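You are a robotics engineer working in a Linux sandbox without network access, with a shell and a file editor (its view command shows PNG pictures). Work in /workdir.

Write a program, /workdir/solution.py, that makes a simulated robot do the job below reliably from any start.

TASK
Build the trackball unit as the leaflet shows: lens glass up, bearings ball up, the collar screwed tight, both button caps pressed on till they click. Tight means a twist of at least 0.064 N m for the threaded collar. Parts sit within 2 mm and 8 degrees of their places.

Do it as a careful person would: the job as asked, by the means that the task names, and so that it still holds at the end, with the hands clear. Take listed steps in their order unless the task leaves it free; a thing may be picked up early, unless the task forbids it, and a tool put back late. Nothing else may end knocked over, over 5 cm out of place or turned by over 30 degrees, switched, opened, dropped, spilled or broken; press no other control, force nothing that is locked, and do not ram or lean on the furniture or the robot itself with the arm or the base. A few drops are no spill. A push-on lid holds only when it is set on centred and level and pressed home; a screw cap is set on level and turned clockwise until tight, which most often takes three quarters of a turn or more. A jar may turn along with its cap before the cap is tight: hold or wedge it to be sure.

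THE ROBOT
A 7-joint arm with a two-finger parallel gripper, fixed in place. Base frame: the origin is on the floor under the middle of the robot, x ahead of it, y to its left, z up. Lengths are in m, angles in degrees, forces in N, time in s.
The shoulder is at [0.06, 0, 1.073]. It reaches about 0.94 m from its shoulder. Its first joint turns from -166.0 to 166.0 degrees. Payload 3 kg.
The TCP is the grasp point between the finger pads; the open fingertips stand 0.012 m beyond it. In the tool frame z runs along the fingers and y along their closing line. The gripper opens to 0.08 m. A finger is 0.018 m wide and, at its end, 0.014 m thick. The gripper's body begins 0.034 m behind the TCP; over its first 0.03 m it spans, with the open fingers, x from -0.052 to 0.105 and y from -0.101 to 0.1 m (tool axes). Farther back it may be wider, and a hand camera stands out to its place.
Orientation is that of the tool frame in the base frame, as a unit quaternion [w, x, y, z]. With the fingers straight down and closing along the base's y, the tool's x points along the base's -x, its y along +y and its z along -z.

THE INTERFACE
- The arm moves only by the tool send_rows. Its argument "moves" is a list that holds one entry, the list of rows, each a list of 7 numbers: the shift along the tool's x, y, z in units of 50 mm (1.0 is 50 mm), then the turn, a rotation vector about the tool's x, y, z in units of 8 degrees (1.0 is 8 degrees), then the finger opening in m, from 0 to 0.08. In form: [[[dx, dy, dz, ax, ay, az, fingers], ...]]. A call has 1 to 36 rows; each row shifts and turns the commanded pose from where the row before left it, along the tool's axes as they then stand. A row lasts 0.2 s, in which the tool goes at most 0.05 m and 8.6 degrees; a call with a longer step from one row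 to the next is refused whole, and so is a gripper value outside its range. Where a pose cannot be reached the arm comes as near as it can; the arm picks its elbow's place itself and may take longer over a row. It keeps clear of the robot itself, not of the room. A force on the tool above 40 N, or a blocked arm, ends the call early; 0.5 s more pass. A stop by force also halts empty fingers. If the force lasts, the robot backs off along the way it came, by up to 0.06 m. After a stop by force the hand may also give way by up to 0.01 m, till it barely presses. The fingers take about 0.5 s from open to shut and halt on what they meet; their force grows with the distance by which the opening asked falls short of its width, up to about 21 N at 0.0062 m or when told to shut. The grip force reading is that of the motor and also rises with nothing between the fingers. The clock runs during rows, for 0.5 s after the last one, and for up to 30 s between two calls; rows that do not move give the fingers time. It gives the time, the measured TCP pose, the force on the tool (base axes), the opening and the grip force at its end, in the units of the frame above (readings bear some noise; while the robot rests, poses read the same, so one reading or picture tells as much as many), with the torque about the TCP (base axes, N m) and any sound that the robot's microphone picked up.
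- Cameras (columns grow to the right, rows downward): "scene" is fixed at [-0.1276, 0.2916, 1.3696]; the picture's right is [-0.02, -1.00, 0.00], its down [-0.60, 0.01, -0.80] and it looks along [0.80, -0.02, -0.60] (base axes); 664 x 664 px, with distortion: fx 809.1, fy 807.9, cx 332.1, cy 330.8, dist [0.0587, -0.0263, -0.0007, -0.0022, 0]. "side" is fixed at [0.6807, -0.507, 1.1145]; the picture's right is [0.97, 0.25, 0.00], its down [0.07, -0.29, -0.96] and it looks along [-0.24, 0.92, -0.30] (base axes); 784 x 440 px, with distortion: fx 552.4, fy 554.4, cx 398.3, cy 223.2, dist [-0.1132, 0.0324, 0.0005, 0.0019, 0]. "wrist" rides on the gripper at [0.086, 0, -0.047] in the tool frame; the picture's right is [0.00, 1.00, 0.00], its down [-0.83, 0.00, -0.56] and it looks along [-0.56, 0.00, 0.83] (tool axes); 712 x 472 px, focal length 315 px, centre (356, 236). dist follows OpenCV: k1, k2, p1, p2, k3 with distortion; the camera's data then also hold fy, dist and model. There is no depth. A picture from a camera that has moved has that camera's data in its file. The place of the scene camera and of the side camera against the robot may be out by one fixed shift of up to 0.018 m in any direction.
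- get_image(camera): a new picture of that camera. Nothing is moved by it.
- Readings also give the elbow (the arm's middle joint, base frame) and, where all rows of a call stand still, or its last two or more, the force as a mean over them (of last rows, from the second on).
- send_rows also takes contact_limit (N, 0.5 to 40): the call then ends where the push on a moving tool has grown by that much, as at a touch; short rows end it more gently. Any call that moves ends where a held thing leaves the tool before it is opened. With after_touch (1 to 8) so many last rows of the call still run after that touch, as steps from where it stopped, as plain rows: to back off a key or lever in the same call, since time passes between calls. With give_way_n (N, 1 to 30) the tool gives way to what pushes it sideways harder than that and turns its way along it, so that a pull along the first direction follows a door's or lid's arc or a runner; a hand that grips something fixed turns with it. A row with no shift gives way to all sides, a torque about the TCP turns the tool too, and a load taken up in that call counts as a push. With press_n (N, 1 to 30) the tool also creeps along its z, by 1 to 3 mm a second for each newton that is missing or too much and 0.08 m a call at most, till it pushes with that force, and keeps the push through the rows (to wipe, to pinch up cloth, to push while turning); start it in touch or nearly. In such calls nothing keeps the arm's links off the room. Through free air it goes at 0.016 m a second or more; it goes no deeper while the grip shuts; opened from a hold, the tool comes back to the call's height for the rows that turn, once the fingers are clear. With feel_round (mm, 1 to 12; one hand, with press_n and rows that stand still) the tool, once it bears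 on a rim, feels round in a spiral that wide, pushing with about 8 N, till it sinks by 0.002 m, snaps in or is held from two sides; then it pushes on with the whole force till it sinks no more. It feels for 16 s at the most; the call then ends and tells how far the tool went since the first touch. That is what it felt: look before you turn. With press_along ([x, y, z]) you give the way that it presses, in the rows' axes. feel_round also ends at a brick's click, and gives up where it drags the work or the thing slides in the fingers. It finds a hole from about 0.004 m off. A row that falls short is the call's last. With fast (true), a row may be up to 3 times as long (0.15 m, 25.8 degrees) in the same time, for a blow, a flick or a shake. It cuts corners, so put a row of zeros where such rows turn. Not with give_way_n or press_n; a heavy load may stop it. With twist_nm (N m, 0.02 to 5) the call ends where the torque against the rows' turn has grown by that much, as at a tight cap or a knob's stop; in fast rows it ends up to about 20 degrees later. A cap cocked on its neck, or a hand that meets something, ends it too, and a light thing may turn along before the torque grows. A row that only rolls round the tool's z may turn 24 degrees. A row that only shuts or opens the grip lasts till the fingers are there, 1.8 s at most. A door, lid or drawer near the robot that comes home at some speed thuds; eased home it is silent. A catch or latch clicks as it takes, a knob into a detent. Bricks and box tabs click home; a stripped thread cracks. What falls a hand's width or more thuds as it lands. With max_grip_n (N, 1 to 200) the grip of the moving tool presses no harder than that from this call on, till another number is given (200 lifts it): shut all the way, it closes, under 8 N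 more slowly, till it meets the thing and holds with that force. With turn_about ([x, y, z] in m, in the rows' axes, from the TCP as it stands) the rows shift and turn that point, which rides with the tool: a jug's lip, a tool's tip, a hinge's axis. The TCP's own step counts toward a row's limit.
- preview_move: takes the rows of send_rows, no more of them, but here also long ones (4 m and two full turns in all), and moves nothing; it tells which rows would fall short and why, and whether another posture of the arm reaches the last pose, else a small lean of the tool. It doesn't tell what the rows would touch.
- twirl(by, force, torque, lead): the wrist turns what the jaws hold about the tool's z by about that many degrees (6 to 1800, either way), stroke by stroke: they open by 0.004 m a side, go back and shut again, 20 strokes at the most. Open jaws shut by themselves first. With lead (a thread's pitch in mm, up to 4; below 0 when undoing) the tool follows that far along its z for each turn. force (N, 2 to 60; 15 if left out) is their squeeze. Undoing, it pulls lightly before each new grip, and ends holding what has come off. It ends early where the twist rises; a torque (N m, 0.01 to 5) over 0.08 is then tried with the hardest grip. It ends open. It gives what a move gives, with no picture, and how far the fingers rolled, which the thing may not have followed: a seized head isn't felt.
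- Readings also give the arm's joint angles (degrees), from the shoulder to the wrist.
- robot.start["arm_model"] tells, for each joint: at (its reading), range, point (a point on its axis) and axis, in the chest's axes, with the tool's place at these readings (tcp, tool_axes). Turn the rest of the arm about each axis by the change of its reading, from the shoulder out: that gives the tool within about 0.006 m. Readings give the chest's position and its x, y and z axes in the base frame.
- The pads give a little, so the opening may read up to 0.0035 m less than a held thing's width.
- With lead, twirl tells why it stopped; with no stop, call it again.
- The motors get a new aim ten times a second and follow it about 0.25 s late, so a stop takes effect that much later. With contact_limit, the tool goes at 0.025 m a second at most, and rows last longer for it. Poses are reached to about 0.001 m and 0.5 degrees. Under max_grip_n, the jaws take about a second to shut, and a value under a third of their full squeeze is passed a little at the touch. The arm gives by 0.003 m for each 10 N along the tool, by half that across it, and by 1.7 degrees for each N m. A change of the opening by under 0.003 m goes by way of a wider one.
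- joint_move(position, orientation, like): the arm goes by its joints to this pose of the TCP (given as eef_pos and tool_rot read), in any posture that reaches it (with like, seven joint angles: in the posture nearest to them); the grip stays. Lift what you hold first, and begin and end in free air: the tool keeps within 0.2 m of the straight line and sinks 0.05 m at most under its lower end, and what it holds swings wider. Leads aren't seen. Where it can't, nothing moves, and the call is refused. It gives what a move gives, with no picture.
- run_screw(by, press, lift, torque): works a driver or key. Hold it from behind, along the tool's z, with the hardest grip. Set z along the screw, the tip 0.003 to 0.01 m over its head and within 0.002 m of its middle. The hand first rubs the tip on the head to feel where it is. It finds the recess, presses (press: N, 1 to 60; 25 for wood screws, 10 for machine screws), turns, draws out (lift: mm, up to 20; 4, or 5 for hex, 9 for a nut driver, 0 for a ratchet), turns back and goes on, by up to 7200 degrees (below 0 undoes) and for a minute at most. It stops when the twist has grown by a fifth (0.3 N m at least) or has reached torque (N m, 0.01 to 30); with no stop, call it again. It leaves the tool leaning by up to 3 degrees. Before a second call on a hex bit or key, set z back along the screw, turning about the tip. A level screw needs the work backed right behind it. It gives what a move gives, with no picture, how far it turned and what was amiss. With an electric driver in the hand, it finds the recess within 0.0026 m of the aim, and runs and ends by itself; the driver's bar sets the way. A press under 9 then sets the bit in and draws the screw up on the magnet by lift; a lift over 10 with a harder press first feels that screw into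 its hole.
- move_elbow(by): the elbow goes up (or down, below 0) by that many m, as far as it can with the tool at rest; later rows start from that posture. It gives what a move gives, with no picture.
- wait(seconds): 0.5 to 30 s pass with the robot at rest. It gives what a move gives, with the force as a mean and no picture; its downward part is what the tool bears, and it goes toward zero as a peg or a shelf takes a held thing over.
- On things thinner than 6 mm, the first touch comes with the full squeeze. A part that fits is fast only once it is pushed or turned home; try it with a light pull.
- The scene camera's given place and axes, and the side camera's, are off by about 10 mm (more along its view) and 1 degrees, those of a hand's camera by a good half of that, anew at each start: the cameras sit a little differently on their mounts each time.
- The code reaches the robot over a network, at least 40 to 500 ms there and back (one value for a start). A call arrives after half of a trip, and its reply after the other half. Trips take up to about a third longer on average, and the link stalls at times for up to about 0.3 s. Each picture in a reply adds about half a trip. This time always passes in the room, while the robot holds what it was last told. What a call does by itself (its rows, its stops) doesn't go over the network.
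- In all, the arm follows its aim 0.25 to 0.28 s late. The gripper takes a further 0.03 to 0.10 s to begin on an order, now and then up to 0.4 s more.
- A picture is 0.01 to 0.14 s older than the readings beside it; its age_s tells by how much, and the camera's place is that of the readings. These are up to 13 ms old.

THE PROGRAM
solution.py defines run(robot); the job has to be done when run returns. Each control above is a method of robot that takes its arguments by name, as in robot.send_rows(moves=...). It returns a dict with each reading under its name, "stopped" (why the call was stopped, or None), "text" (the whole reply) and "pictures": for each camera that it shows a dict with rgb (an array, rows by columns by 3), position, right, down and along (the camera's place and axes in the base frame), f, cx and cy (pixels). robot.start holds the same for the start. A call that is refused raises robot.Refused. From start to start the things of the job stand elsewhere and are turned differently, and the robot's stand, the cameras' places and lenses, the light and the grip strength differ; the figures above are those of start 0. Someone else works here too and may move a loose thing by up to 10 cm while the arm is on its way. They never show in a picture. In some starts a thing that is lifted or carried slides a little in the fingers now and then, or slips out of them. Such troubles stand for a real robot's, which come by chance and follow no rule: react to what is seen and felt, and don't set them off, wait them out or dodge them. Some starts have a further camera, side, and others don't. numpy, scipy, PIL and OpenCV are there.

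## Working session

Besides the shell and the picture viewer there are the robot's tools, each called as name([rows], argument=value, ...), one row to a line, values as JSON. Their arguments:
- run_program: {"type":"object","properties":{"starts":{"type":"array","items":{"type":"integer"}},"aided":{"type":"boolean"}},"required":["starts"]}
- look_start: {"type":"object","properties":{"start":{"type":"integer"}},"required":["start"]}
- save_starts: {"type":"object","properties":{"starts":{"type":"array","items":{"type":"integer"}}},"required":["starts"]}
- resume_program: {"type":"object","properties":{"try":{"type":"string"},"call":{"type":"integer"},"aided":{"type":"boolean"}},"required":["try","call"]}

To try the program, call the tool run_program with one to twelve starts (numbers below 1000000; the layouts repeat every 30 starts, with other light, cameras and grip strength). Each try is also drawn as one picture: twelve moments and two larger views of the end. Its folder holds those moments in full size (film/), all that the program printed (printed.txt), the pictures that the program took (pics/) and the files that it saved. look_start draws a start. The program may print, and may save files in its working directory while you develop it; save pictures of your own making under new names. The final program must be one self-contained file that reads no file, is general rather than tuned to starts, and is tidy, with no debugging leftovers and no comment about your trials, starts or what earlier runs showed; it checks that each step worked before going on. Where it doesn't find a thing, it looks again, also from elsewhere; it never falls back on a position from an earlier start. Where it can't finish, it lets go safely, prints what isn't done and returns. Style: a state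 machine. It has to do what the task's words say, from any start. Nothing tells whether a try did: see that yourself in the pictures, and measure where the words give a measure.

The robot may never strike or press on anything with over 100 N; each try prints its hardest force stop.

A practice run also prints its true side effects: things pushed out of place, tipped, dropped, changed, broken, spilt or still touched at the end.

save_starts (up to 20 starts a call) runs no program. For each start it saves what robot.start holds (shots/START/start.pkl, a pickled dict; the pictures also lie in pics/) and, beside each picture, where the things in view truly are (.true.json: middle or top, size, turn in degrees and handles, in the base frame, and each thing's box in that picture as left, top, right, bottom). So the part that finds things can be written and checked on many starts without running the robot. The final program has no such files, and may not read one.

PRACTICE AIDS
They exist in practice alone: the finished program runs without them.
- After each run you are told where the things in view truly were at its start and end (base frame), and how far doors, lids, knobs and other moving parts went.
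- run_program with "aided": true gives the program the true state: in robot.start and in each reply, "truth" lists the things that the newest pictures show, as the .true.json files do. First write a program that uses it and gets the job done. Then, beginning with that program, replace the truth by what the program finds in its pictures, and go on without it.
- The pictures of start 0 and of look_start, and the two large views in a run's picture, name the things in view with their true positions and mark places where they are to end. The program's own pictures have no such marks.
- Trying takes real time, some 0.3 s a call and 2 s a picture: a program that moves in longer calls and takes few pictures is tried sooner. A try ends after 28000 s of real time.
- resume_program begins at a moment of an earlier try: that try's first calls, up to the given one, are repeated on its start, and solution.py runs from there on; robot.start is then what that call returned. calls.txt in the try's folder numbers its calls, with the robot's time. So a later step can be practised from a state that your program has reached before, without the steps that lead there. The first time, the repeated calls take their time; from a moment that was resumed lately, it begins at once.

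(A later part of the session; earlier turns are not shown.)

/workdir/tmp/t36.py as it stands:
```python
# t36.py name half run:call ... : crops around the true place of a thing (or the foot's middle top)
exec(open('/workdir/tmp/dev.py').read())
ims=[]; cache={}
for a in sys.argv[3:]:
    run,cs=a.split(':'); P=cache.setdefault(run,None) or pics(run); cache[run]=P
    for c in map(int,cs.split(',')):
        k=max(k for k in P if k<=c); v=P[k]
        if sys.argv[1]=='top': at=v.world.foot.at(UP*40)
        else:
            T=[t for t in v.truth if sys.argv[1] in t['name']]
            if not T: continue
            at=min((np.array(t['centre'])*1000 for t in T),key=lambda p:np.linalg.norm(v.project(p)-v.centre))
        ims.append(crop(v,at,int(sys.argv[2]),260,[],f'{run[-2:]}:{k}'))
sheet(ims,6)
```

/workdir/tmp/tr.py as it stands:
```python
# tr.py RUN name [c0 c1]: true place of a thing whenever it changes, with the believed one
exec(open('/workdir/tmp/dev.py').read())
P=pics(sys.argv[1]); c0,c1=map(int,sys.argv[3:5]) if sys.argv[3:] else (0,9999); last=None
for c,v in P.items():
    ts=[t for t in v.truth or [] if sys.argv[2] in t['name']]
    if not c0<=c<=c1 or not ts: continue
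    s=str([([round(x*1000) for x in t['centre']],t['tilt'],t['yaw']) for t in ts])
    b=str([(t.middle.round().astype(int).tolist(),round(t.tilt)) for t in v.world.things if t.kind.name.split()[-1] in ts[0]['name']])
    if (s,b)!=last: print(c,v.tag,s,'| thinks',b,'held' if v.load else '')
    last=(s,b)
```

View /workdir/tmp/b.png

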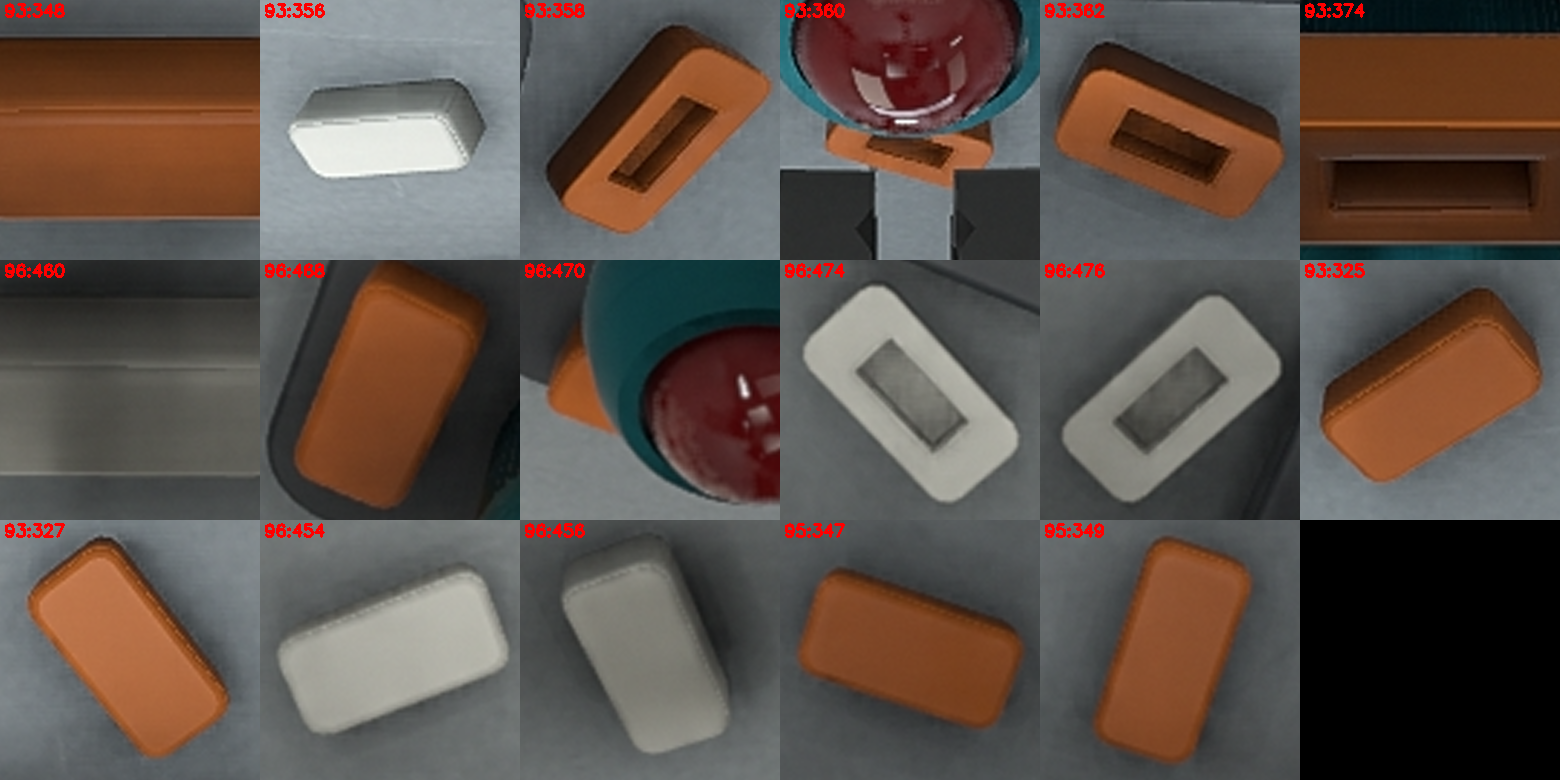

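View /workdir/tmp/a.png

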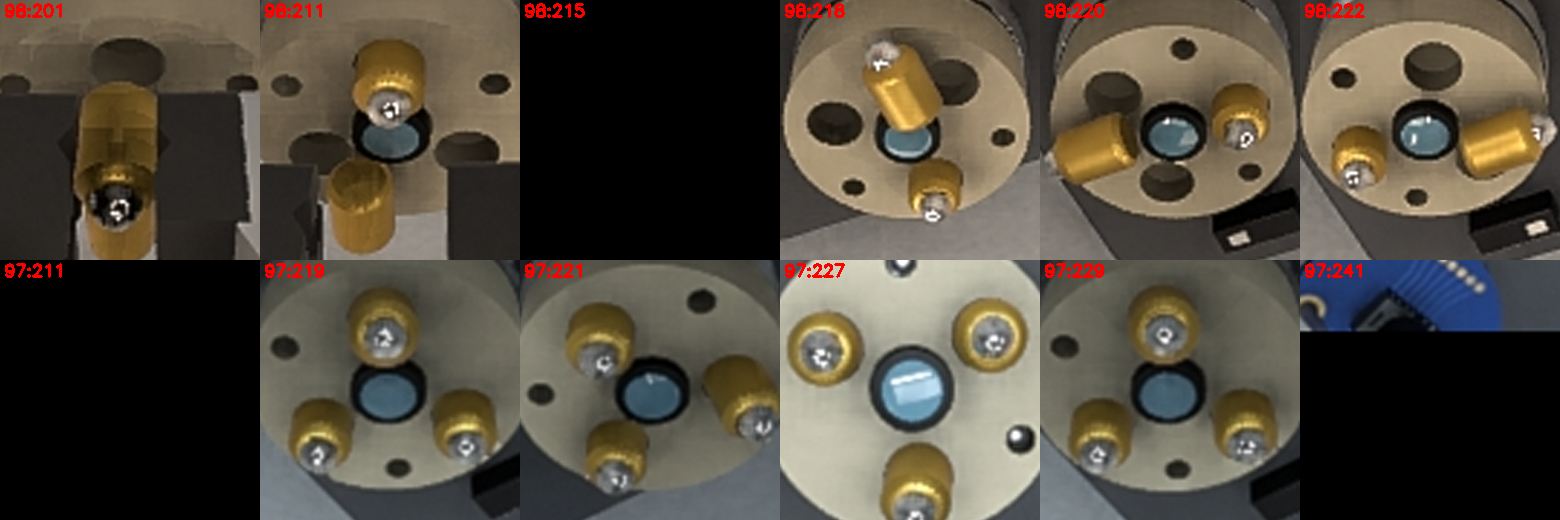

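```bash
cd /workdir; grep "lens2" runs/032_start85/dev.log | grep -v "refit\|>>\| load \|  down" | cut -c1-140 | sed -n 4,34p; python3 tmp/tr.py 032_start85 lens 111 390 | cut -c1-120 | head -30; grep -h "force on the tool\|40 N" runs/032_start85/calls.log runs/032_start95/calls.log | grep -v "as much as was asked" | cut -c1-330
```

```text
121 examine_foot:lens2 foot [-0.23, -0.3, 0.0] -0.04 0.90
121 examine_foot:lens2 seen [0.37, 0.49, -0.23] 0.09 0.08 0.93
131 find_part:lens2 target [(np.float64(0.8914032500101492), np.float64(90.0))]
138 pick:lens2  take [7.65, 6.24, 7.96] [-16.05, -55.01] 158.43 s 0.88 w 12.90
143 pick:lens2  check_load [8.07, 6.24, 6.71] [-11.89, -55.02] 0.28 s 0.88 w 12.90
153 find_part:lens2 target [(np.float64(0.7459351250505726), np.float64(90.00000000000001))]
162 pick:lens2  take [-0.01, -6.5, 6.93] [-0.06, 57.3] -4.49 s 0.74 w 13.00
164 pick:lens2  check_load [0.12, -6.5, 6.42] [-0.06, 57.3] -4.62 s 0.96 w 13.00
176 find_part:lens2 target [(np.float64(0.7874544857082574), np.float64(90.00000000000001))]
185 pick:lens2  take [-4.6, 0.06, 12.44] [53.17, -0.49] -179.44 s 0.60 w 11.20
190 pick:lens2  check_load [-3.95, 0.04, 10.06] [52.65, -0.27] -179.25 s 0.55 w 11.10
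198 find_part:lens2 target [(np.float64(0.7290119817328395), np.float64(180.0))]
206 find_part:lens2 target [(np.float64(0.8613486898676279), np.float64(180.0))]
215 pick:lens2  take [0.02, -0.04, 3.15] [-40.41, 0.36] -34.24 s 0.86 w 11.30
217 pick:lens2  check_load [0.06, -0.04, 3.45] [-40.31, 0.37] -34.18 s 0.77 w 11.30
227 find_part:lens2 target [(np.float64(0.9026041515203764), np.float64(90.00000000000001))]
234 pick:lens2  take [-3.72, -0.05, 15.43] [53.16, 0.48] 179.86 s 0.62 w 11.00
236 pick:lens2  check_load [-3.74, -0.06, 14.61] [53.13, 0.48] 179.86 s 0.55 w 11.00
244 find_part:lens2 target [(np.float64(0.6763499937434192), np.float64(180.0))]
250 find_part:lens2 target [(np.float64(0.8875925176777548), np.float64(180.0))]
257 pick:lens2  take [0.19, -0.02, 4.61] [-40.5, 0.17] -32.89 s 0.93 w 10.90
259 pick:lens2  check_load [0.19, -0.02, 4.53] [-40.42, 0.17] -32.83 s 0.87 w 10.90
269 find_part:lens2 target [(np.float64(0.7089959883290233), np.float64(90.00000000000001))]
276 pick:lens2  take [-4.26, 0.05, 14.9] [53.14, -0.45] 178.50 s 0.61 w 10.90
278 pick:lens2  check_load [-4.31, 0.05, 14.82] [53.11, -0.35] 178.61 s 0.54 w 10.90
286 find_part:lens2 target [(np.float64(0.5395000066939922), np.float64(180.0))]
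292 find_part:lens2 target [(np.float64(0.8896282405565835), np.float64(180.0))]
299 pick:lens2  take [-2.96, -0.03, 5.84] [-40.41, 0.28] -9.37 s 0.91 w 11.30
301 pick:lens2  check_load [-2.99, -0.03, 5.96] [-40.45, 0.29] -9.39 s 0.73 w 11.30
311 find_part:lens2 target [(np.float64(0.8413815095189914), np.float64(90.00000000000001))]
318 pick:lens2  take [-3.35, -0.06, 15.33] [53.03, 0.56] -178.70 s 0.62 w 10.80
115 examine_foot:lens2 [([670, 362, 746], 90, 85.0)] | thinks [] 
125 find_part:lens2 [([670, 362, 746], 90, 85.0)] | thinks [([670, 362, 746], 90)] 
140 pick:lens2 [([664, 196, 804], 90, 58.0)] | thinks [] held
142 pick:lens2 [([664, 197, 848], 90, 58.0)] | thinks [] held
149 find_part:lens2 [([665, 196, 746], 90, 58.0)] | thinks [([665, 196, 746], 90)] 
159 pick:lens2 [([665, 196, 746], 90, 58.0)] | thinks [([664, 196, 746], 90)] 
164 pick:lens2 [([661, 199, 805], 90, 29.0)] | thinks [] held
170 find_part:lens2 [([661, 199, 746], 90, 29.0)] | thinks [([661, 199, 746], 90)] 
187 pick:lens2 [([663, 195, 808], 157, 29.0)] | thinks [] held
189 pick:lens2 [([663, 196, 853], 157, 29.0)] | thinks [] held
196 find_part:lens2 [([666, 190, 747], 180, 31.0)] | thinks [([663, 195, 746], 0)] 
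200 find_part:lens2 [([666, 190, 747], 180, 31.0)] | thinks [([665, 190, 746], 180)] 
212 pick:lens2 [([666, 190, 747], 180, 31.0)] | thinks [([666, 189, 746], 180)] 
217 pick:lens2 [([662, 199, 808], 113, 17.0)] | thinks [] held
223 find_part:lens2 [([661, 201, 746], 90, 29.0)] | thinks [([662, 198, 746], 90)] 
231 pick:lens2 [([661, 201, 746], 90, 29.0)] | thinks [([661, 201, 746], 90)] 
236 pick:lens2 [([661, 197, 807], 157, -1.0)] | thinks [] held
242 find_part:lens2 [([664, 192, 747], 180, -16.0)] | thinks [([662, 197, 746], 0)] 
246 find_part:lens2 [([664, 192, 747], 180, -16.0)] | thinks [([664, 192, 746], 180)] 
259 pick:lens2 [([661, 199, 806], 113, -25.0)] | thinks [] held
265 find_part:lens2 [([658, 199, 746], 90, -150.0)] | thinks [([662, 198, 746], 90)] 
273 pick:lens2 [([658, 199, 746], 90, -150.0)] | thinks [([659, 199, 746], 90)] 
278 pick:lens2 [([662, 197, 806], 157, -70.0)] | thinks [] held
284 find_part:lens2 [([665, 192, 747], 180, -69.0)] | thinks [([662, 197, 746], 0)] 
288 find_part:lens2 [([665, 192, 747], 180, -69.0)] | thinks [([665, 192, 746], 180)] 
301 pick:lens2 [([663, 195, 807], 114, 59.0)] | thinks [] held
307 find_part:lens2 [([664, 194, 746], 90, 37.0)] | thinks [([662, 197, 746], 90)] 
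315 pick:lens2 [([664, 194, 746], 90, 37.0)] | thinks [([664, 194, 746], 90)] 
320 pick:lens2 [([662, 198, 809], 157, -71.0)] | thinks [] held
326 find_part:lens2 [([668, 194, 747], 180, -69.0)] | thinks [([662, 197, 746], 0)] 
219 pick:lens2 11 {'contact_limit': 3} 564.0 [658.7, 204.6, 754.8] [0.3, 0.4, 1.1] [0.01, 0.03, 0.0] 0.0113 18.3 j [-9, -30, 32] ['stops so far: 1, the hardest at 40 N', 'stopped in row 11: the force on the tool passed its limit at 40 N (the readings are from after the stop); the commanded pose is now the measured one']
220 pick:lens2 1 {} 565.5 [658.7, 204.5, 754.8] [1.2, 0.8, -0.1] [0.04, -0.01, -0.04] 0.0223 0.1 j [-9, -30, 32] ['mean force: [-0.11, -0.04, 0.28]', 'stops so far: 1, the hardest at 40 N']
221 pick:lens2 6 {} 567.6 [658.7, 204.3, 780.2] [0.2, -0.4, -0.3] [0.0, -0.05, 0.0] 0.0175 0.0 j [-9, -30, 34] ['mean force: [-0.12, -0.34, 0.16]', 'stops so far: 1, the hardest at 40 N']
222 find_part:lens2 9 {} 570.3 [665.9, 193.6, 816.8] [-0.4, 1.1, -0.1] [0.0, 0.02, 0.01] 0.0175 0.1 j [8, -8, 37] ['mean force: [-0.18, 0.5, -0.12]', 'stops so far: 1, the hardest at 40 N']
224 find_part:lens2 18 {} 575.4 [667.2, 201.1, 814.7] [-0.4, -1.0, -0.1] [-0.01, 0.01, -0.02] 0.0175 0.1 j [25, -25, 40] ['mean force: [0.03, 0.26, 0.05]', 'stops so far: 1, the hardest at 40 N']
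226 find_part:lens2 18 {} 580.5 [658.6, 203.4, 815.9] [0.2, -0.1, -0.6] [-0.01, -0.01, -0.01] 0.0175 0.1 j [41, -41, 45] ['mean force: [-0.16, 0.11, -0.12]', 'stops so far: 1, the hardest at 40 N']
228 pick:lens2 1 {} 584.1 [658.6, 203.4, 815.9] [0.0, -0.5, -1.0] [0.02, -0.01, 0.04] 0.0175 0.0 j [41, -41, 45] ['mean force: [0.47, 0.12, -0.17]', 'stops so far: 1, the hardest at 40 N']
229 pick:lens2 28 {} 590.5 [659.5, 203.3, 813.2] [0.7, -0.5, -0.6] [0.0, 0.03, 0.02] 0.0234 0.1 j [-18, -19, 35] ['mean force: [-0.02, -0.17, -0.38]', 'stops so far: 1, the hardest at 40 N']
230 pick:lens2 10 {'contact_limit': 6} 593.3 [660.1, 203.5, 776.7] [-0.4, 0.1, 0.5] [0.02, -0.03, 0.0] 0.0234 0.1 j [-18, -19, 32] ['mean force: [0.11, 0.3, -0.07]', 'stops so far: 1, the hardest at 40 N']
232 pick:lens2 1 {} 595.0 [660.0, 203.0, 770.7] [0.4, -0.7, -0.7] [0.01, -0.04, 0.01] 0.0234 0.1 j [-17, -20, 31] ['stops so far: 1, the hardest at 40 N']
233 pick:lens2 6 {'contact_limit': 4} 597.0 [660.4, 202.4, 758.7] [0.4, 0.5, 0.5] [0.01, 0.0, -0.01] 0.0234 0.1 j [-17, -20, 30] ['stops so far: 1, the hardest at 40 N']
234 pick:lens2 1 {} 598.6 [660.6, 202.9, 758.8] [0.8, 1.3, -0.1] [0.02, -0.01, -0.01] 0.011 18.4 j [-17, -20, 30] ['mean force: [0.05, 0.25, -0.16]', 'stops so far: 1, the hardest at 40 N']
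235 pick:lens2 18 {} 603.1 [665.9, 188.3, 814.1] [-0.1, 1.4, -0.9] [-0.01, -0.03, -0.02] 0.011 18.3 j [19, 30, 64] ['mean force: [-0.22, -0.17, 0.14]', 'stops so far: 1, the hardest at 40 N']
237 pick:lens2 9 {'contact_limit': 4} 607.2 [665.8, 187.7, 779.1] [0.0, 0.6, -0.4] [0.02, -0.02, 0.0] 0.011 17.9 j [19, 30, 62] ['mean force: [0.28, -0.1, -0.17]', 'stops so far: 1, the hardest at 40 N']
239 pick:lens2 1 {} 612.0 [666.5, 188.2, 755.1] [1.3, 0.2, -0.3] [0.0, -0.03, 0.01] 0.0169 0.1 j [18, 30, 61] ['mean force: [-0.22, 0.11, -0.21]', 'stops so far: 1, the hardest at 40 N']
240 pick:lens2 6 {} 614.0 [666.1, 188.0, 780.0] [0.1, 1.0, 0.1] [-0.07, -0.01, -0.02] 0.0169 0.1 j [19, 30, 62] ['mean force: [-0.25, -0.08, 0.09]', 'stops so far: 1, the hardest at 40 N']
241 find_part:lens2 12 {} 617.3 [665.4, 192.0, 816.5] [0.2, 0.2, 0.3] [0.01, 0.01, 0.01] 0.0169 0.2 j [-1, 1, 37] ['mean force: [-0.21, -0.02, 0.03]', 'stops so far: 1, the hardest at 40 N']
243 find_part:lens2 18 {} 622.4 [667.3, 199.9, 816.6] [0.3, 0.5, 0.6] [-0.03, -0.01, 0.02] 0.0169 0.0 j [16, -16, 38] ['mean force: [-0.08, 0.13, -0.22]', 'stops so far: 1, the hardest at 40 N']
245 find_part:lens2 7 {} 626.5 [668.7, 196.5, 816.2] [-1.2, 0.1, 0.4] [-0.02, 0.02, 0.04] 0.0169 0.1 j [16, -15, 39] ['mean force: [0.09, -0.11, -0.25]', 'stops so far: 1, the hardest at 40 N']
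247 find_part:lens2 18 {} 631.7 [661.4, 197.7, 816.6] [-0.3, -0.5, 0.2] [-0.01, 0.02, 0.01] 0.0169 0.0 j [33, -33, 42] ['mean force: [0.08, 0.11, -0.17]', 'stops so far: 1, the hardest at 40 N']
249 find_part:lens2 18 {} 636.8 [657.5, 188.9, 816.5] [0.0, 0.9, -0.7] [0.0, 0.0, -0.02] 0.0169 0.0 j [46, -47, 47] ['mean force: [-0.07, -0.09, 0.22]', 'stops so far: 1, the hardest at 40 N']
251 pick:lens2 1 {} 641.2 [657.5, 188.9, 816.5] [0.1, 0.0, 0.4] [0.0, 0.02, 0.01] 0.0169 0.1 j [46, -47, 47] ['stops so far: 1, the hardest at 40 N']
252 pick:lens2 36 {} 649.4 [667.2, 191.3, 813.0] [-0.2, -0.1, -0.9] [0.01, 0.03, 0.0] 0.024 0.1 j [16, 15, 88] ['mean force: [-0.04, 0.07, 0.13]', 'stops so far: 1, the hardest at 40 N']
253 pick:lens2 9 {'contact_limit': 6} 652.0 [666.9, 191.4, 779.0] [0.1, -0.6, -0.3] [0.0, -0.01, 0.01] 0.024 0.1 j [15, 15, 86] ['mean force: [0.32, 0.07, -0.2]', 'stops so far: 1, the hardest at 40 N']
255 pick:lens2 1 {} 653.6 [667.1, 191.1, 773.7] [0.3, 0.2, 0.5] [-0.02, -0.04, 0.01] 0.024 0.1 j [15, 15, 86] ['stops so far: 1, the hardest at 40 N']
256 pick:lens2 8 {'contact_limit': 4} 656.1 [667.2, 191.3, 756.0] [0.1, -0.1, -0.4] [-0.01, -0.02, 0.0] 0.024 0.1 j [15, 15, 86] ['stops so far: 1, the hardest at 40 N']
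257 pick:lens2 1 {} 657.5 [667.2, 191.3, 756.1] [-0.3, 0.2, 0.7] [0.0, -0.02, 0.02] 0.0109 17.4 j [15, 15, 86] ['mean force: [-0.13, 0.05, 0.06]', 'stops so far: 1, the hardest at 40 N']
258 pick:lens2 19 {} 662.1 [657.8, 204.9, 812.7] [0.2, -0.2, 0.6] [0.0, 0.02, -0.01] 0.0109 17.9 j [-20, -17, 34] ['mean force: [0.19, -0.24, 0.09]', 'stops so far: 1, the hardest at 40 N']
260 pick:lens2 9 {'contact_limit': 4} 665.6 [658.2, 204.8, 779.2] [0.0, -0.6, 1.0] [0.02, 0.0, -0.01] 0.0109 17.9 j [-20, -17, 31] ['mean force: [-0.13, 0.08, -0.04]', 'stops so far: 1, the hardest at 40 N']
262 pick:lens2 1 {} 670.1 [657.9, 204.7, 754.7] [0.1, -0.5, 1.1] [0.03, 0.0, -0.01] 0.0172 0.1 j [-20, -17, 29] ['mean force: [-0.16, -0.05, 0.27]', 'stops so far: 1, the hardest at 40 N']
263 pick:lens2 6 {} 672.2 [657.9, 205.1, 780.2] [-0.9, -0.3, -0.6] [0.01, -0.02, -0.01] 0.0172 0.0 j [-20, -17, 31] ['mean force: [-0.21, 0.26, 0.07]', 'stops so far: 1, the hardest at 40 N']
264 find_part:lens2 9 {} 674.8 [664.6, 192.6, 815.0] [0.4, -0.1, -0.1] [0.01, 0.01, 0.01] 0.0172 0.1 j [-3, 3, 37] ['mean force: [0.17, 0.14, -0.04]', 'stops so far: 1, the hardest at 40 N']
266 find_part:lens2 18 {} 680.0 [666.9, 202.0, 817.5] [0.2, -0.3, -0.2] [-0.01, 0.01, 0.02] 0.0172 0.1 j [14, -14, 38] ['mean force: [0.09, -0.19, 0.06]', 'stops so far: 1, the hardest at 40 N']
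268 find_part:lens2 18 {} 685.2 [658.3, 202.3, 815.7] [0.6, 0.2, -0.4] [0.01, 0.02, 0.02] 0.0172 0.1 j [30, -30, 40] ['mean force: [-0.36, 0.06, 0.05]', 'stops so far: 1, the hardest at 40 N']
270 pick:lens2 1 {} 689.6 [658.3, 202.3, 815.7] [0.7, 0.7, -0.8] [-0.01, -0.02, -0.04] 0.0172 0.1 j [30, -30, 40] ['stops so far: 1, the hardest at 40 N']
271 pick:lens2 28 {} 696.2 [656.9, 200.3, 812.7] [-0.6, 0.8, 0.2] [0.02, 0.01, -0.01] 0.0241 0.1 j [-32, -4, 32] ['mean force: [0.16, -0.15, 0.12]', 'stops so far: 1, the hardest at 40 N']
272 pick:lens2 10 {'contact_limit': 6} 699.0 [656.9, 200.2, 776.5] [0.6, -0.6, 0.2] [0.01, -0.01, -0.03] 0.0241 0.0 j [-30, -2, 30] ['mean force: [-0.12, -0.06, -0.19]', 'stops so far: 1, the hardest at 40 N']
274 pick:lens2 1 {} 700.9 [657.1, 200.6, 771.7] [0.0, 0.1, 0.4] [0.01, 0.01, 0.05] 0.0241 0.0 j [-30, -2, 29] ['stops so far: 1, the hardest at 40 N']
275 pick:lens2 6 {'contact_limit': 4} 702.8 [657.1, 201.2, 758.0] [0.5, 0.1, -0.7] [0.01, 0.01, -0.02] 0.0241 0.0 j [-29, -2, 28] ['stops so far: 1, the hardest at 40 N']
276 pick:lens2 1 {} 704.8 [657.1, 201.3, 758.1] [0.9, -0.4, 0.2] [-0.02, 0.01, 0.01] 0.0109 17.1 j [-29, -2, 28] ['mean force: [0.06, 0.27, 0.08]', 'stops so far: 1, the hardest at 40 N']
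277 pick:lens2 18 {} 709.2 [666.5, 188.4, 813.0] [0.0, -0.1, -0.2] [0.01, 0.03, 0.01] 0.0109 17.6 j [4, 41, 69] ['mean force: [0.09, -0.24, -0.18]', 'stops so far: 1, the hardest at 40 N']
279 pick:lens2 9 {'contact_limit': 4} 712.9 [667.2, 188.5, 779.3] [-0.6, 0.4, -0.1] [-0.01, -0.01, 0.03] 0.0109 17.1 j [4, 41, 67] ['mean force: [-0.27, -0.17, 0.23]', 'stops so far: 1, the hardest at 40 N']
281 pick:lens2 1 {} 717.4 [667.0, 188.1, 755.6] [0.2, 0.4, -0.4] [-0.05, 0.0, -0.03] 0.0169 0.0 j [5, 41, 66] ['mean force: [0.23, -0.18, 0.26]', 'stops so far: 1, the hardest at 40 N']
282 pick:lens2 6 {} 719.4 [666.3, 188.3, 780.2] [0.2, 0.4, 0.0] [0.0, -0.02, 0.03] 0.0169 0.1 j [5, 41, 67] ['mean force: [-0.18, -0.22, 0.09]', 'stops so far: 1, the hardest at 40 N']
283 find_part:lens2 12 {} 722.7 [666.1, 191.7, 816.9] [0.4, 0.3, 0.5] [0.01, -0.04, -0.01] 0.0169 0.1 j [-13, 13, 37] ['mean force: [0.15, 0.0, 0.21]', 'stops so far: 1, the hardest at 40 N']
285 find_part:lens2 18 {} 727.9 [667.3, 199.9, 815.7] [1.4, 0.4, -0.4] [0.02, 0.02, -0.01] 0.0169 0.1 j [5, -4, 37] ['mean force: [0.03, 0.18, 0.14]', 'stops so far: 1, the hardest at 40 N']
287 find_part:lens2 7 {} 731.8 [669.6, 194.4, 817.3] [0.1, 0.4, -0.1] [0.0, -0.01, -0.01] 0.0169 0.0 j [4, -4, 38] ['mean force: [0.07, -0.16, 0.23]', 'stops so far: 1, the hardest at 40 N']
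289 find_part:lens2 18 {} 736.9 [663.0, 197.1, 815.9] [-0.1, 0.1, -0.6] [-0.02, 0.03, -0.01] 0.0169 0.1 j [22, -21, 39] ['mean force: [0.0, 0.08, 0.03]', 'stops so far: 1, the hardest at 40 N']
291 find_part:lens2 18 {} 742.1 [659.6, 188.7, 816.9] [0.0, 0.5, 0.5] [-0.05, -0.01, 0.03] 0.0169 0.1 j [38, -37, 43] ['mean force: [-0.14, 0.01, -0.03]', 'stops so far: 1, the hardest at 40 N']
293 pick:lens2 1 {} 747.0 [659.5, 188.8, 817.0] [0.0, 0.4, -1.0] [0.0, -0.02, 0.0] 0.0169 0.0 j [37, -38, 43] ['stops so far: 1, the hardest at 40 N']
294 pick:lens2 34 {} 754.6 [667.0, 190.4, 813.0] [0.7, 0.1, -0.5] [0.0, -0.01, -0.01] 0.0241 0.1 j [3, 21, 96] ['mean force: [0.09, -0.13, -0.14]', 'stops so far: 1, the hardest at 40 N']
295 pick:lens2 9 {'contact_limit': 6} 757.2 [666.6, 191.0, 778.1] [-0.1, 0.7, -0.8] [0.02, 0.0, 0.01] 0.0241 0.0 j [3, 20, 94] ['mean force: [-0.03, 0.27, -0.24]', 'stops so far: 1, the hardest at 40 N']
297 pick:lens2 1 {} 759.0 [666.8, 191.0, 772.6] [0.3, 0.4, 0.1] [-0.01, 0.0, 0.03] 0.0241 0.0 j [3, 20, 94] ['stops so far: 1, the hardest at 40 N']
298 pick:lens2 6 {'contact_limit': 4} 761.0 [666.9, 191.1, 759.0] [-0.2, 0.5, 0.1] [0.01, 0.01, 0.0] 0.0241 0.0 j [3, 20, 94] ['stops so far: 1, the hardest at 40 N']
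299 pick:lens2 1 {} 762.4 [667.0, 191.1, 759.2] [0.4, 0.6, 0.1] [0.01, 0.01, 0.04] 0.0113 18.6 j [3, 20, 94] ['mean force: [-0.37, -0.06, -0.07]', 'stops so far: 1, the hardest at 40 N']
< truncated lines 117-578 >
... -0.4, -0.1] [0.02, 0.02, -0.01] 0.064 0.1 j [42, -47, 49] ['mean force: [-0.08, -0.04, 0.01]', 'stops so far: 1, the hardest at 40 N']
319 tighten:collar7 1 {} 811.6 [389.8, 585.4, 791.6] [0.3, -0.6, -0.5] [-0.02, -0.01, 0.04] 0.0536 12.7 j [42, -47, 49] ['mean force: [-0.23, -0.03, 0.13]', 'stops so far: 1, the hardest at 40 N']
320 tighten:collar7 25 {'press_n': 3, 'twist_nm': 0.07} 816.0 [389.6, 585.6, 790.7] [0.3, -0.3, 0.5] [-0.04, 0.01, -0.01] 0.0536 12.8 j [11, -12, 40] ['stops so far: 1, the hardest at 40 N', 'stopped in row 18: the torque grew by the amount asked; the commanded pose is now the measured one']
321 tighten:collar7 1 {} 817.2 [389.6, 585.6, 790.7] [-0.6, 1.0, 0.2] [0.0, -0.01, 0.08] 0.0536 12.5 j [11, -12, 40] ['stops so far: 1, the hardest at 40 N']
322 tighten:collar7 1 {} 819.1 [389.6, 585.6, 790.7] [-0.2, 0.5, -0.1] [0.04, -0.02, 0.0] 0.0536 12.3 j [11, -12, 40] ['stops so far: 1, the hardest at 40 N']
323 tighten:collar7 1 {} 820.4 [389.3, 585.7, 790.7] [1.8, -0.5, 0.1] [0.06, 0.02, 0.01] 0.0536 12.5 j [11, -12, 40] ['stops so far: 1, the hardest at 40 N']
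324 tighten:collar7 1 {} 822.3 [389.1, 585.7, 790.8] [-0.4, 0.2, 0.5] [-0.01, 0.0, 0.07] 0.0536 12.7 j [10, -11, 40] ['stops so far: 1, the hardest at 40 N']
325 tighten:collar7 1 {} 823.5 [389.2, 585.5, 790.9] [0.0, -0.3, -2.8] [0.0, 0.01, -0.04] 0.0536 12.8 j [10, -11, 40] ['stops so far: 1, the hardest at 40 N']
326 tighten:collar7 1 {} 824.7 [390.1, 585.1, 790.9] [0.2, 0.1, -3.4] [0.01, 0.0, -0.04] 0.0536 12.0 j [10, -11, 40] ['stops so far: 1, the hardest at 40 N']
327 tighten:collar7 1 {} 825.9 [390.0, 585.2, 791.0] [0.5, 0.0, -3.0] [0.01, 0.01, -0.02] 0.0536 12.5 j [10, -10, 40] ['stops so far: 1, the hardest at 40 N']
328 tighten:collar7 1 {} 827.1 [390.1, 585.4, 790.9] [0.0, 0.3, -0.8] [-0.03, 0.01, 0.0] 0.0536 12.2 j [9, -10, 40] ['stops so far: 1, the hardest at 40 N']
329 tighten:collar7 1 {} 828.3 [390.1, 585.4, 790.9] [0.3, -0.4, -0.1] [0.02, 0.02, 0.11] 0.0536 13.0 j [9, -10, 40] ['stops so far: 1, the hardest at 40 N']
330 tighten:collar7 1 {} 829.5 [390.1, 585.4, 790.9] [1.3, -0.7, 0.4] [0.0, -0.02, 0.07] 0.0536 12.4 j [9, -10, 40] ['stops so far: 1, the hardest at 40 N']
331 tighten:collar7 1 {} 830.7 [390.1, 585.4, 790.9] [-0.3, 0.2, -0.2] [-0.01, 0.04, 0.04] 0.0536 12.5 j [8, -9, 40] ['stops so far: 1, the hardest at 40 N']
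332 tighten:collar7 1 {} 831.9 [390.2, 585.4, 790.9] [-0.3, 0.5, -0.3] [-0.02, 0.0, 0.04] 0.0536 12.6 j [8, -9, 40] ['stops so far: 1, the hardest at 40 N']
333 tighten:collar7 1 {} 833.1 [390.3, 585.3, 791.0] [1.1, -0.2, -0.2] [0.05, 0.03, 0.07] 0.0536 12.4 j [8, -9, 40] ['stops so far: 1, the hardest at 40 N']
334 tighten:collar7 1 {} 834.2 [390.3, 585.3, 791.1] [0.5, -0.2, 0.0] [-0.02, 0.02, 0.09] 0.0536 12.5 j [8, -8, 40] ['stops so far: 1, the hardest at 40 N']
335 tighten:collar7 1 {} 835.4 [390.3, 585.4, 791.2] [-0.2, 0.5, 0.8] [0.02, 0.0, 0.09] 0.0536 12.3 j [7, -8, 40] ['stops so far: 1, the hardest at 40 N']
336 tighten:collar7 1 {} 836.6 [389.7, 585.4, 791.3] [1.4, -1.8, -0.7] [0.03, 0.02, 0.03] 0.0536 12.8 j [7, -8, 40] ['stops so far: 1, the hardest at 40 N']
337 tighten:collar7 1 {} 837.8 [389.4, 585.7, 791.3] [-0.2, 0.1, -0.4] [-0.01, -0.01, 0.06] 0.0536 12.4 j [7, -7, 40] ['stops so far: 1, the hardest at 40 N']
338 tighten:collar7 1 {} 839.0 [389.7, 585.6, 791.4] [0.3, 0.4, -0.6] [-0.01, 0.0, 0.1] 0.0536 12.6 j [7, -7, 40] ['stops so far: 1, the hardest at 40 N']
339 tighten:collar7 1 {} 840.2 [389.9, 585.7, 791.6] [0.7, 0.6, -0.4] [0.03, -0.04, 0.07] 0.0536 12.1 j [6, -7, 39] ['stops so far: 1, the hardest at 40 N']
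340 tighten:collar7 1 {} 841.4 [389.9, 585.9, 791.7] [-0.2, 0.4, 0.2] [0.02, -0.03, 0.07] 0.0536 12.1 j [6, -6, 39] ['stops so far: 1, the hardest at 40 N']
341 tighten:collar7 1 {} 843.4 [390.0, 586.0, 791.8] [0.8, 1.1, -0.5] [0.08, 0.01, 0.13] 0.0536 13.1 j [6, -6, 39] ['stops so far: 1, the hardest at 40 N']
342 tighten:collar7 1 {} 844.7 [390.3, 586.2, 791.8] [1.6, 0.3, 0.5] [0.01, -0.01, 0.19] 0.0536 12.2 j [6, -6, 39] ['stops so far: 1, the hardest at 40 N']
343 release:collar7 1 {} 846.9 [389.9, 585.2, 790.5] [1.0, 0.8, -0.2] [0.01, -0.02, 0.03] 0.0639 0.0 j [5, -6, 39] ['mean force: [0.35, -0.02, 0.16]', 'stops so far: 1, the hardest at 40 N']
344 release:collar7 8 {} 849.5 [390.0, 586.2, 833.2] [-0.3, -1.3, 0.5] [0.04, 0.03, -0.01] 0.0639 0.1 j [6, -6, 43] ['mean force: [0.28, 0.25, 0.06]', 'stops so far: 1, the hardest at 40 N']
346 find_part:orange cap8 10 {} 853.7 [517.8, 524.8, 836.8] [-0.4, -0.7, 0.0] [0.03, 0.01, 0.02] 0.0639 0.0 j [6, -1, 80] ['mean force: [0.06, -0.19, 0.22]', 'stops so far: 1, the hardest at 40 N']
348 find_part:orange cap8 18 {} 859.4 [485.3, 532.6, 836.1] [-0.3, -0.3, 0.0] [-0.03, 0.03, 0.01] 0.0639 0.0 j [13, -32, 61] ['mean force: [0.08, -0.07, -0.21]', 'stops so far: 1, the hardest at 40 N']
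350 pick:orange cap8 1 {} 861.9 [485.3, 532.6, 836.1] [0.0, 0.6, -0.1] [-0.02, -0.01, 0.04] 0.0639 0.1 j [13, -32, 61] ['stops so far: 1, the hardest at 40 N']
351 pick:orange cap8 18 {} 866.6 [499.7, 512.8, 811.4] [0.6, 0.8, 0.5] [-0.02, -0.02, -0.01] 0.0518 0.1 j [2, -2, 41] ['mean force: [-0.32, 0.05, -0.17]', 'stops so far: 1, the hardest at 40 N']
352 pick:orange cap8 10 {'contact_limit': 6} 869.6 [498.9, 512.8, 774.2] [0.0, -0.3, 0.0] [-0.02, 0.02, 0.02] 0.0518 0.0 j [2, -2, 38] ['mean force: [0.25, -0.1, -0.24]', 'stops so far: 1, the hardest at 40 N']
354 pick:orange cap8 1 {} 871.8 [497.1, 512.8, 768.7] [0.8, 0.5, 0.1] [-0.01, 0.0, 0.02] 0.0518 0.1 j [2, -2, 37] ['stops so far: 1, the hardest at 40 N']
355 pick:orange cap8 5 {'contact_limit': 4} 873.8 [498.4, 512.6, 757.5] [0.0, 0.2, 0.1] [-0.02, 0.02, -0.02] 0.0518 0.0 j [2, -2, 36] ['stops so far: 1, the hardest at 40 N']
356 pick:orange cap8 1 {} 875.6 [498.3, 512.6, 757.7] [-0.5, -0.6, 0.5] [-0.01, 0.0, 0.0] 0.0389 18.0 j [2, -2, 36] ['mean force: [-0.11, 0.05, -0.08]', 'stops so far: 1, the hardest at 40 N']
357 insert:orange cap8 14 {} 879.5 [412.6, 570.2, 843.2] [-0.5, 1.2, -0.4] [0.02, 0.0, 0.02] 0.0479 0.0 j [-4, 3, 44] ['stops so far: 1, the hardest at 40 N']
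358 recover:orange cap8 1 {} 882.3 [412.9, 570.7, 843.0] [-0.5, -0.1, -0.1] [-0.03, 0.02, 0.0] 0.0001 5.7 j [-4, 3, 44] ['mean force: [0.04, -0.07, 0.07]', 'stops so far: 1, the hardest at 40 N']
359 recover:orange cap8 1 {} 883.7 [412.8, 570.7, 842.9] [0.3, 0.9, 0.4] [0.0, 0.02, 0.0] 0.008 0.0 j [-4, 3, 44] ['mean force: [-0.03, 0.01, -0.21]', 'stops so far: 1, the hardest at 40 N']
360 examine_foot:orange cap8 7 {} 886.2 [379.7, 587.9, 850.9] [0.0, 0.5, 0.0] [-0.02, -0.01, 0.02] 0.008 0.0 j [-3, 3, 43] ['mean force: [-0.25, 0.22, 0.22]', 'stops so far: 1, the hardest at 40 N']
362 examine_foot:orange cap8 18 {} 891.7 [386.8, 576.2, 851.3] [-0.2, -0.3, 0.1] [-0.02, -0.02, -0.01] 0.008 0.0 j [14, -12, 45] ['mean force: [0.06, -0.21, -0.24]', 'stops so far: 1, the hardest at 40 N']
364 examine_foot:orange cap8 18 {} 897.2 [399.6, 583.0, 851.5] [0.4, 0.1, 0.3] [-0.01, 0.02, -0.01] 0.008 0.0 j [30, -27, 48] ['mean force: [-0.26, 0.09, -0.07]', 'stops so far: 1, the hardest at 40 N']
366 find_part:orange cap8 12 {} 901.9 [608.3, 524.5, 837.3] [-0.8, -0.3, -0.3] [0.02, -0.03, 0.03] 0.008 0.0 j [13, -37, 56] ['mean force: [0.47, 0.05, 0.19]', 'stops so far: 1, the hardest at 40 N']
368 find_part:orange cap8 18 {} 907.4 [616.8, 491.2, 836.4] [0.2, -0.7, 1.0] [-0.01, 0.02, 0.0] 0.008 0.0 j [39, -46, 29] ['mean force: [0.03, 0.16, 0.05]', 'stops so far: 1, the hardest at 40 N']
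370 pick:orange cap8 1 {} 911.0 [616.8, 491.2, 836.4] [0.3, -0.4, 0.1] [-0.01, 0.02, 0.0] 0.008 0.0 j [39, -46, 29] ['stops so far: 1, the hardest at 40 N']
371 pick:orange cap8 36 {} 919.6 [628.0, 508.7, 811.9] [0.6, -1.0, 0.6] [0.01, -0.05, 0.02] 0.052 0.0 j [-4, 6, 56] ['stops so far: 1, the hardest at 40 N']
372 pick:orange cap8 5 {} 921.6 [629.2, 510.6, 809.9] [-0.8, -0.5, 0.0] [0.01, -0.01, 0.0] 0.052 0.0 j [-9, 10, 56] ['mean force: [0.18, 0.11, 0.26]', 'stops so far: 1, the hardest at 40 N']
373 pick:orange cap8 10 {'contact_limit': 6} 924.6 [628.5, 510.6, 773.9] [-0.5, 0.3, 0.1] [0.02, -0.01, -0.02] 0.052 0.0 j [-9, 10, 54] ['mean force: [-0.1, -0.04, -0.15]', 'stops so far: 1, the hardest at 40 N']
375 pick:orange cap8 1 {} 926.7 [628.8, 511.1, 769.5] [-0.5, 0.2, 0.5] [0.0, 0.03, 0.0] 0.052 0.0 j [-9, 10, 53] ['stops so far: 1, the hardest at 40 N']
376 pick:orange cap8 5 {'contact_limit': 4} 928.7 [628.8, 511.1, 757.0] [0.2, 0.3, 0.6] [-0.03, 0.01, 0.0] 0.052 0.1 j [-8, 10, 53] ['stops so far: 1, the hardest at 40 N']
377 pick:orange cap8 1 {} 930.5 [629.0, 511.2, 756.7] [-0.4, -0.3, -0.2] [0.02, 0.01, 0.02] 0.0394 19.5 j [-8, 10, 53] ['mean force: [-0.23, -0.08, 0.08]', 'stops so far: 1, the hardest at 40 N']
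378 insert:orange cap8 28 {} 937.1 [351.0, 612.8, 842.0] [0.0, -0.4, 0.1] [-0.01, 0.02, 0.02] 0.0394 19.1 j [-5, 4, 44] ['mean force: [-0.06, -0.19, -0.03]', 'stops so far: 1, the hardest at 40 N']
379 insert:orange cap8 7 {'contact_limit': 6} 939.5 [350.7, 612.5, 817.8] [-1.0, 1.3, -0.6] [-0.01, -0.01, 0.01] 0.0394 19.6 j [-5, 4, 42] ['mean force: [-0.03, -0.06, 0.19]', 'stops so far: 1, the hardest at 40 N']
381 insert:orange cap8 3 {} 942.2 [349.4, 612.9, 785.5] [1.0, 1.3, 0.1] [0.02, 0.01, 0.02] 0.0394 19.9 j [-5, 4, 39] ['mean force: [-0.02, 0.3, -0.53]', 'stops so far: 1, the hardest at 40 N']
382 insert:orange cap8 4 {} 944.0 [349.6, 612.9, 780.8] [-0.4, -1.2, 0.4] [0.01, 0.0, 0.01] 0.0394 19.9 j [-5, 4, 39] ['mean force: [0.4, 0.14, -0.13]', 'stops so far: 1, the hardest at 40 N']
383 insert:orange cap8 4 {} 945.9 [349.6, 613.0, 780.5] [0.8, 0.3, 0.0] [-0.02, 0.03, 0.04] 0.0394 19.7 j [-5, 4, 39] ['mean force: [-0.13, -0.03, -0.16]', 'stops so far: 1, the hardest at 40 N']
384 insert:orange cap8 4 {} 947.6 [350.6, 612.7, 780.8] [-0.1, -0.4, -0.2] [0.0, 0.0, 0.0] 0.0394 19.5 j [-5, 4, 39] ['mean force: [0.27, 0.27, -0.6]', 'stops so far: 1, the hardest at 40 N']
385 insert:orange cap8 4 {} 949.4 [348.7, 613.8, 781.8] [-0.5, 0.1, -1.1] [0.01, -0.01, 0.02] 0.0394 19.5 j [-5, 4, 39] ['mean force: [0.56, 0.01, 0.29]', 'stops so far: 1, the hardest at 40 N']
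386 insert:orange cap8 4 {} 951.2 [351.0, 613.4, 780.2] [-0.9, 0.6, -0.4] [-0.04, -0.01, -0.03] 0.0394 19.9 j [-5, 4, 39] ['mean force: [-0.07, -0.29, 0.03]', 'stops so far: 1, the hardest at 40 N']
388 insert:orange cap8 2 {'press_n': 15, 'feel_round': 3} 956.8 [350.0, 613.2, 773.4] [-0.1, 0.8, 1.0] [0.03, -0.03, -0.01] 0.0394 19.6 j [-4, 5, 39] ['mean force: [-2.16, -2.25, 7.64]', 'the tool went since the first touch: [-0.0008, -0.0004, -0.0046]', 'heard: snap', 'stops so far: 1, the hardest at 40 N', 'stopped in row 2: i
389 release:orange cap8 1 {} 958.5 [349.9, 613.2, 773.5] [-0.8, 0.4, -0.7] [0.0, -0.02, -0.01] 0.0493 0.0 j [-4, 5, 39] ['mean force: [0.01, 0.21, 0.09]', 'stops so far: 1, the hardest at 40 N']
390 release:orange cap8 5 {} 960.5 [349.2, 614.0, 793.0] [-0.3, 0.2, 0.8] [-0.02, 0.01, -0.01] 0.0493 0.0 j [-4, 4, 40] ['mean force: [-0.05, 0.15, -0.01]', 'stops so far: 1, the hardest at 40 N']
392 find_part:white cap9 13 {} 965.2 [341.8, 393.0, 836.1] [0.3, -0.1, -0.6] [-0.01, 0.0, 0.01] 0.0493 0.1 j [9, 32, 33] ['mean force: [0.3, 0.06, -0.13]', 'stops so far: 1, the hardest at 40 N']
394 find_part:white cap9 18 {} 970.9 [333.0, 424.2, 837.4] [0.3, -0.9, 0.3] [-0.02, 0.0, -0.04] 0.0493 0.1 j [13, -7, 55] ['mean force: [-0.06, 0.15, 0.01]', 'stops so far: 1, the hardest at 40 N']
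396 pick:white cap9 1 {} 973.3 [333.0, 424.3, 837.4] [0.0, 0.3, 0.5] [0.01, 0.06, 0.01] 0.0493 0.1 j [13, -7, 55] ['stops so far: 1, the hardest at 40 N']
397 pick:white cap9 11 {} 976.5 [319.1, 404.7, 810.4] [-1.3, -0.5, 0.0] [0.0, 0.0, -0.02] 0.0512 0.0 j [18, -17, 22] ['mean force: [0.1, -0.06, 0.18]', 'stops so far: 1, the hardest at 40 N']
398 pick:white cap9 10 {'contact_limit': 6} 979.5 [319.6, 405.3, 773.5] [0.3, -1.4, -0.3] [-0.01, -0.03, 0.0] 0.0512 0.1 j [15, -20, 18] ['mean force: [-0.19, -0.01, -0.39]', 'stops so far: 1, the hardest at 40 N']
400 pick:white cap9 1 {} 981.7 [318.9, 404.3, 769.0] [0.2, -0.6, -0.1] [0.01, 0.01, 0.0] 0.0512 0.1 j [14, -21, 17] ['stops so far: 1, the hardest at 40 N']
401 pick:white cap9 5 {'contact_limit': 4} 983.7 [319.3, 404.0, 757.6] [0.0, -0.7, 0.5] [-0.01, 0.02, -0.01] 0.0512 0.0 j [13, -22, 16] ['stops so far: 1, the hardest at 40 N']
402 pick:white cap9 1 {} 985.3 [319.5, 403.8, 757.8] [0.9, 0.7, -0.7] [0.02, -0.01, 0.02] 0.0391 17.6 j [13, -22, 16] ['mean force: [0.52, 0.07, 0.04]', 'stops so far: 1, the hardest at 40 N']
403 insert:white cap9 21 {} 990.6 [428.8, 559.6, 819.3] [0.5, 0.2, -0.3] [0.01, -0.03, -0.02] 0.0391 17.3 j [24, -24, 44] ['mean force: [0.2, 0.12, -0.12]', 'stops so far: 1, the hardest at 40 N']
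405 insert:white cap9 3 {} 993.3 [430.5, 560.8, 786.2] [-0.2, 0.1, -0.7] [-0.05, 0.03, -0.04] 0.0391 17.9 j [22, -26, 42] ['mean force: [0.52, 0.54, -0.26]', 'stops so far: 1, the hardest at 40 N']
406 insert:white cap9 4 {} 995.1 [428.8, 559.8, 782.6] [0.1, 0.4, -0.3] [0.01, 0.0, -0.02] 0.0391 18.0 j [22, -27, 41] ['mean force: [-0.17, -0.15, -0.35]', 'stops so far: 1, the hardest at 40 N']
407 insert:white cap9 4 {} 996.9 [428.5, 558.9, 781.6] [0.8, -0.4, 0.1] [0.03, 0.02, 0.0] 0.0391 17.2 j [22, -27, 41] ['mean force: [-0.27, -0.02, -0.16]', 'stops so far: 1, the hardest at 40 N']
408 insert:white cap9 4 {} 998.7 [427.6, 559.3, 781.7] [-0.6, 0.6, -0.6] [0.01, 0.0, 0.01] 0.0391 17.7 j [22, -27, 41] ['mean force: [-0.08, -0.02, -0.28]', 'stops so far: 1, the hardest at 40 N']
409 insert:white cap9 4 {} 1000.5 [427.6, 559.3, 782.2] [0.0, 0.0, 0.4] [0.03, -0.01, -0.01] 0.0391 17.2 j [22, -27, 41] ['mean force: [-0.27, 0.16, -0.27]', 'stops so far: 1, the hardest at 40 N']
410 insert:white cap9 4 {} 1002.3 [427.5, 559.3, 781.5] [-0.2, 0.5, -0.2] [0.04, -0.01, -0.01] 0.0391 17.1 j [22, -27, 41] ['mean force: [0.05, 0.42, -0.01]', 'stops so far: 1, the hardest at 40 N']
412 insert:white cap9 2 {'press_n': 15, 'feel_round': 3} 1006.9 [428.0, 559.1, 774.4] [1.3, 1.3, 1.2] [0.13, 0.07, 0.0] 0.0391 17.1 j [22, -26, 40] ['mean force: [-0.39, -0.64, 8.99]', 'the tool went since the first touch: [0.0003, -0.0003, -0.0011]', 'heard: snap', 'stops so far: 1, the hardest at 40 N', 'stopped in row 2: it s
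413 release:white cap9 1 {} 1008.6 [428.0, 559.0, 774.3] [-0.7, 0.4, -0.4] [0.01, 0.0, 0.02] 0.0492 0.0 j [22, -27, 40] ['mean force: [-0.15, 0.03, 0.15]', 'stops so far: 1, the hardest at 40 N']
414 release:white cap9 5 {} 1010.6 [427.4, 560.0, 793.0] [0.4, 0.3, -0.2] [0.0, 0.0, -0.01] 0.0492 0.0 j [23, -26, 42] ['mean force: [0.06, -0.08, 0.11]', 'stops so far: 1, the hardest at 40 N']
416 finish:end10 16 {} 1015.9 [425.9, 559.0, 900.1] [0.4, 0.1, 0.6] [-0.03, -0.01, -0.05] 0.0492 0.0 j [28, -21, 51] ['mean force: [-0.09, -0.23, 0.29]', 'stops so far: 1, the hardest at 40 N']
```

```bash
cd /workdir; python3 tmp/t36.py lens 30 032_start85:172,174,176,223,225,227,265,267,269,198,204,206; for r in 021 023 031 032; do grep -h "twists\|release:collar7 foot" runs/${r}_*/dev.log | sed -E 's/^[0-9]+ [a-z]+:collar7 //; s/, / /g; s/ 0\./ ./g' | paste -sd' ' | sed -E 's/(foot \[[^]]*\] [-0-9.]+ [.0-9]+) /\1\n/g' | sed -E 's/foot \[[^]]*\]/turn/' | awk '{ if (length($0)>75) print }' | cut -c1-220; done; grep -h "passed its limit" runs/032_start95/calls.log | cut -c1-130
```

```text
twists [0.07 .1 .11 .07 .09 .07 .0 .05 .02 .02 .01 .09 .17 .32] turn -8.40 .92
twists [0.08 .0 .01 .07 -0.04 -0.04 -0.02 .0 .11 .07 .04 .04 .07 .09 .09 .03 .06 .1 .07 .07 .13 .19] turn -19.12 .86
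77 pick:board0 1 {} 240.0 [69.3, 671.6, 752.2] [-0.3, -0.5, 0.6] [0.0, 0.02, 0.0] 0.0513 0.0 j [36, -45, 45] ['mean force: [0.14, 
```

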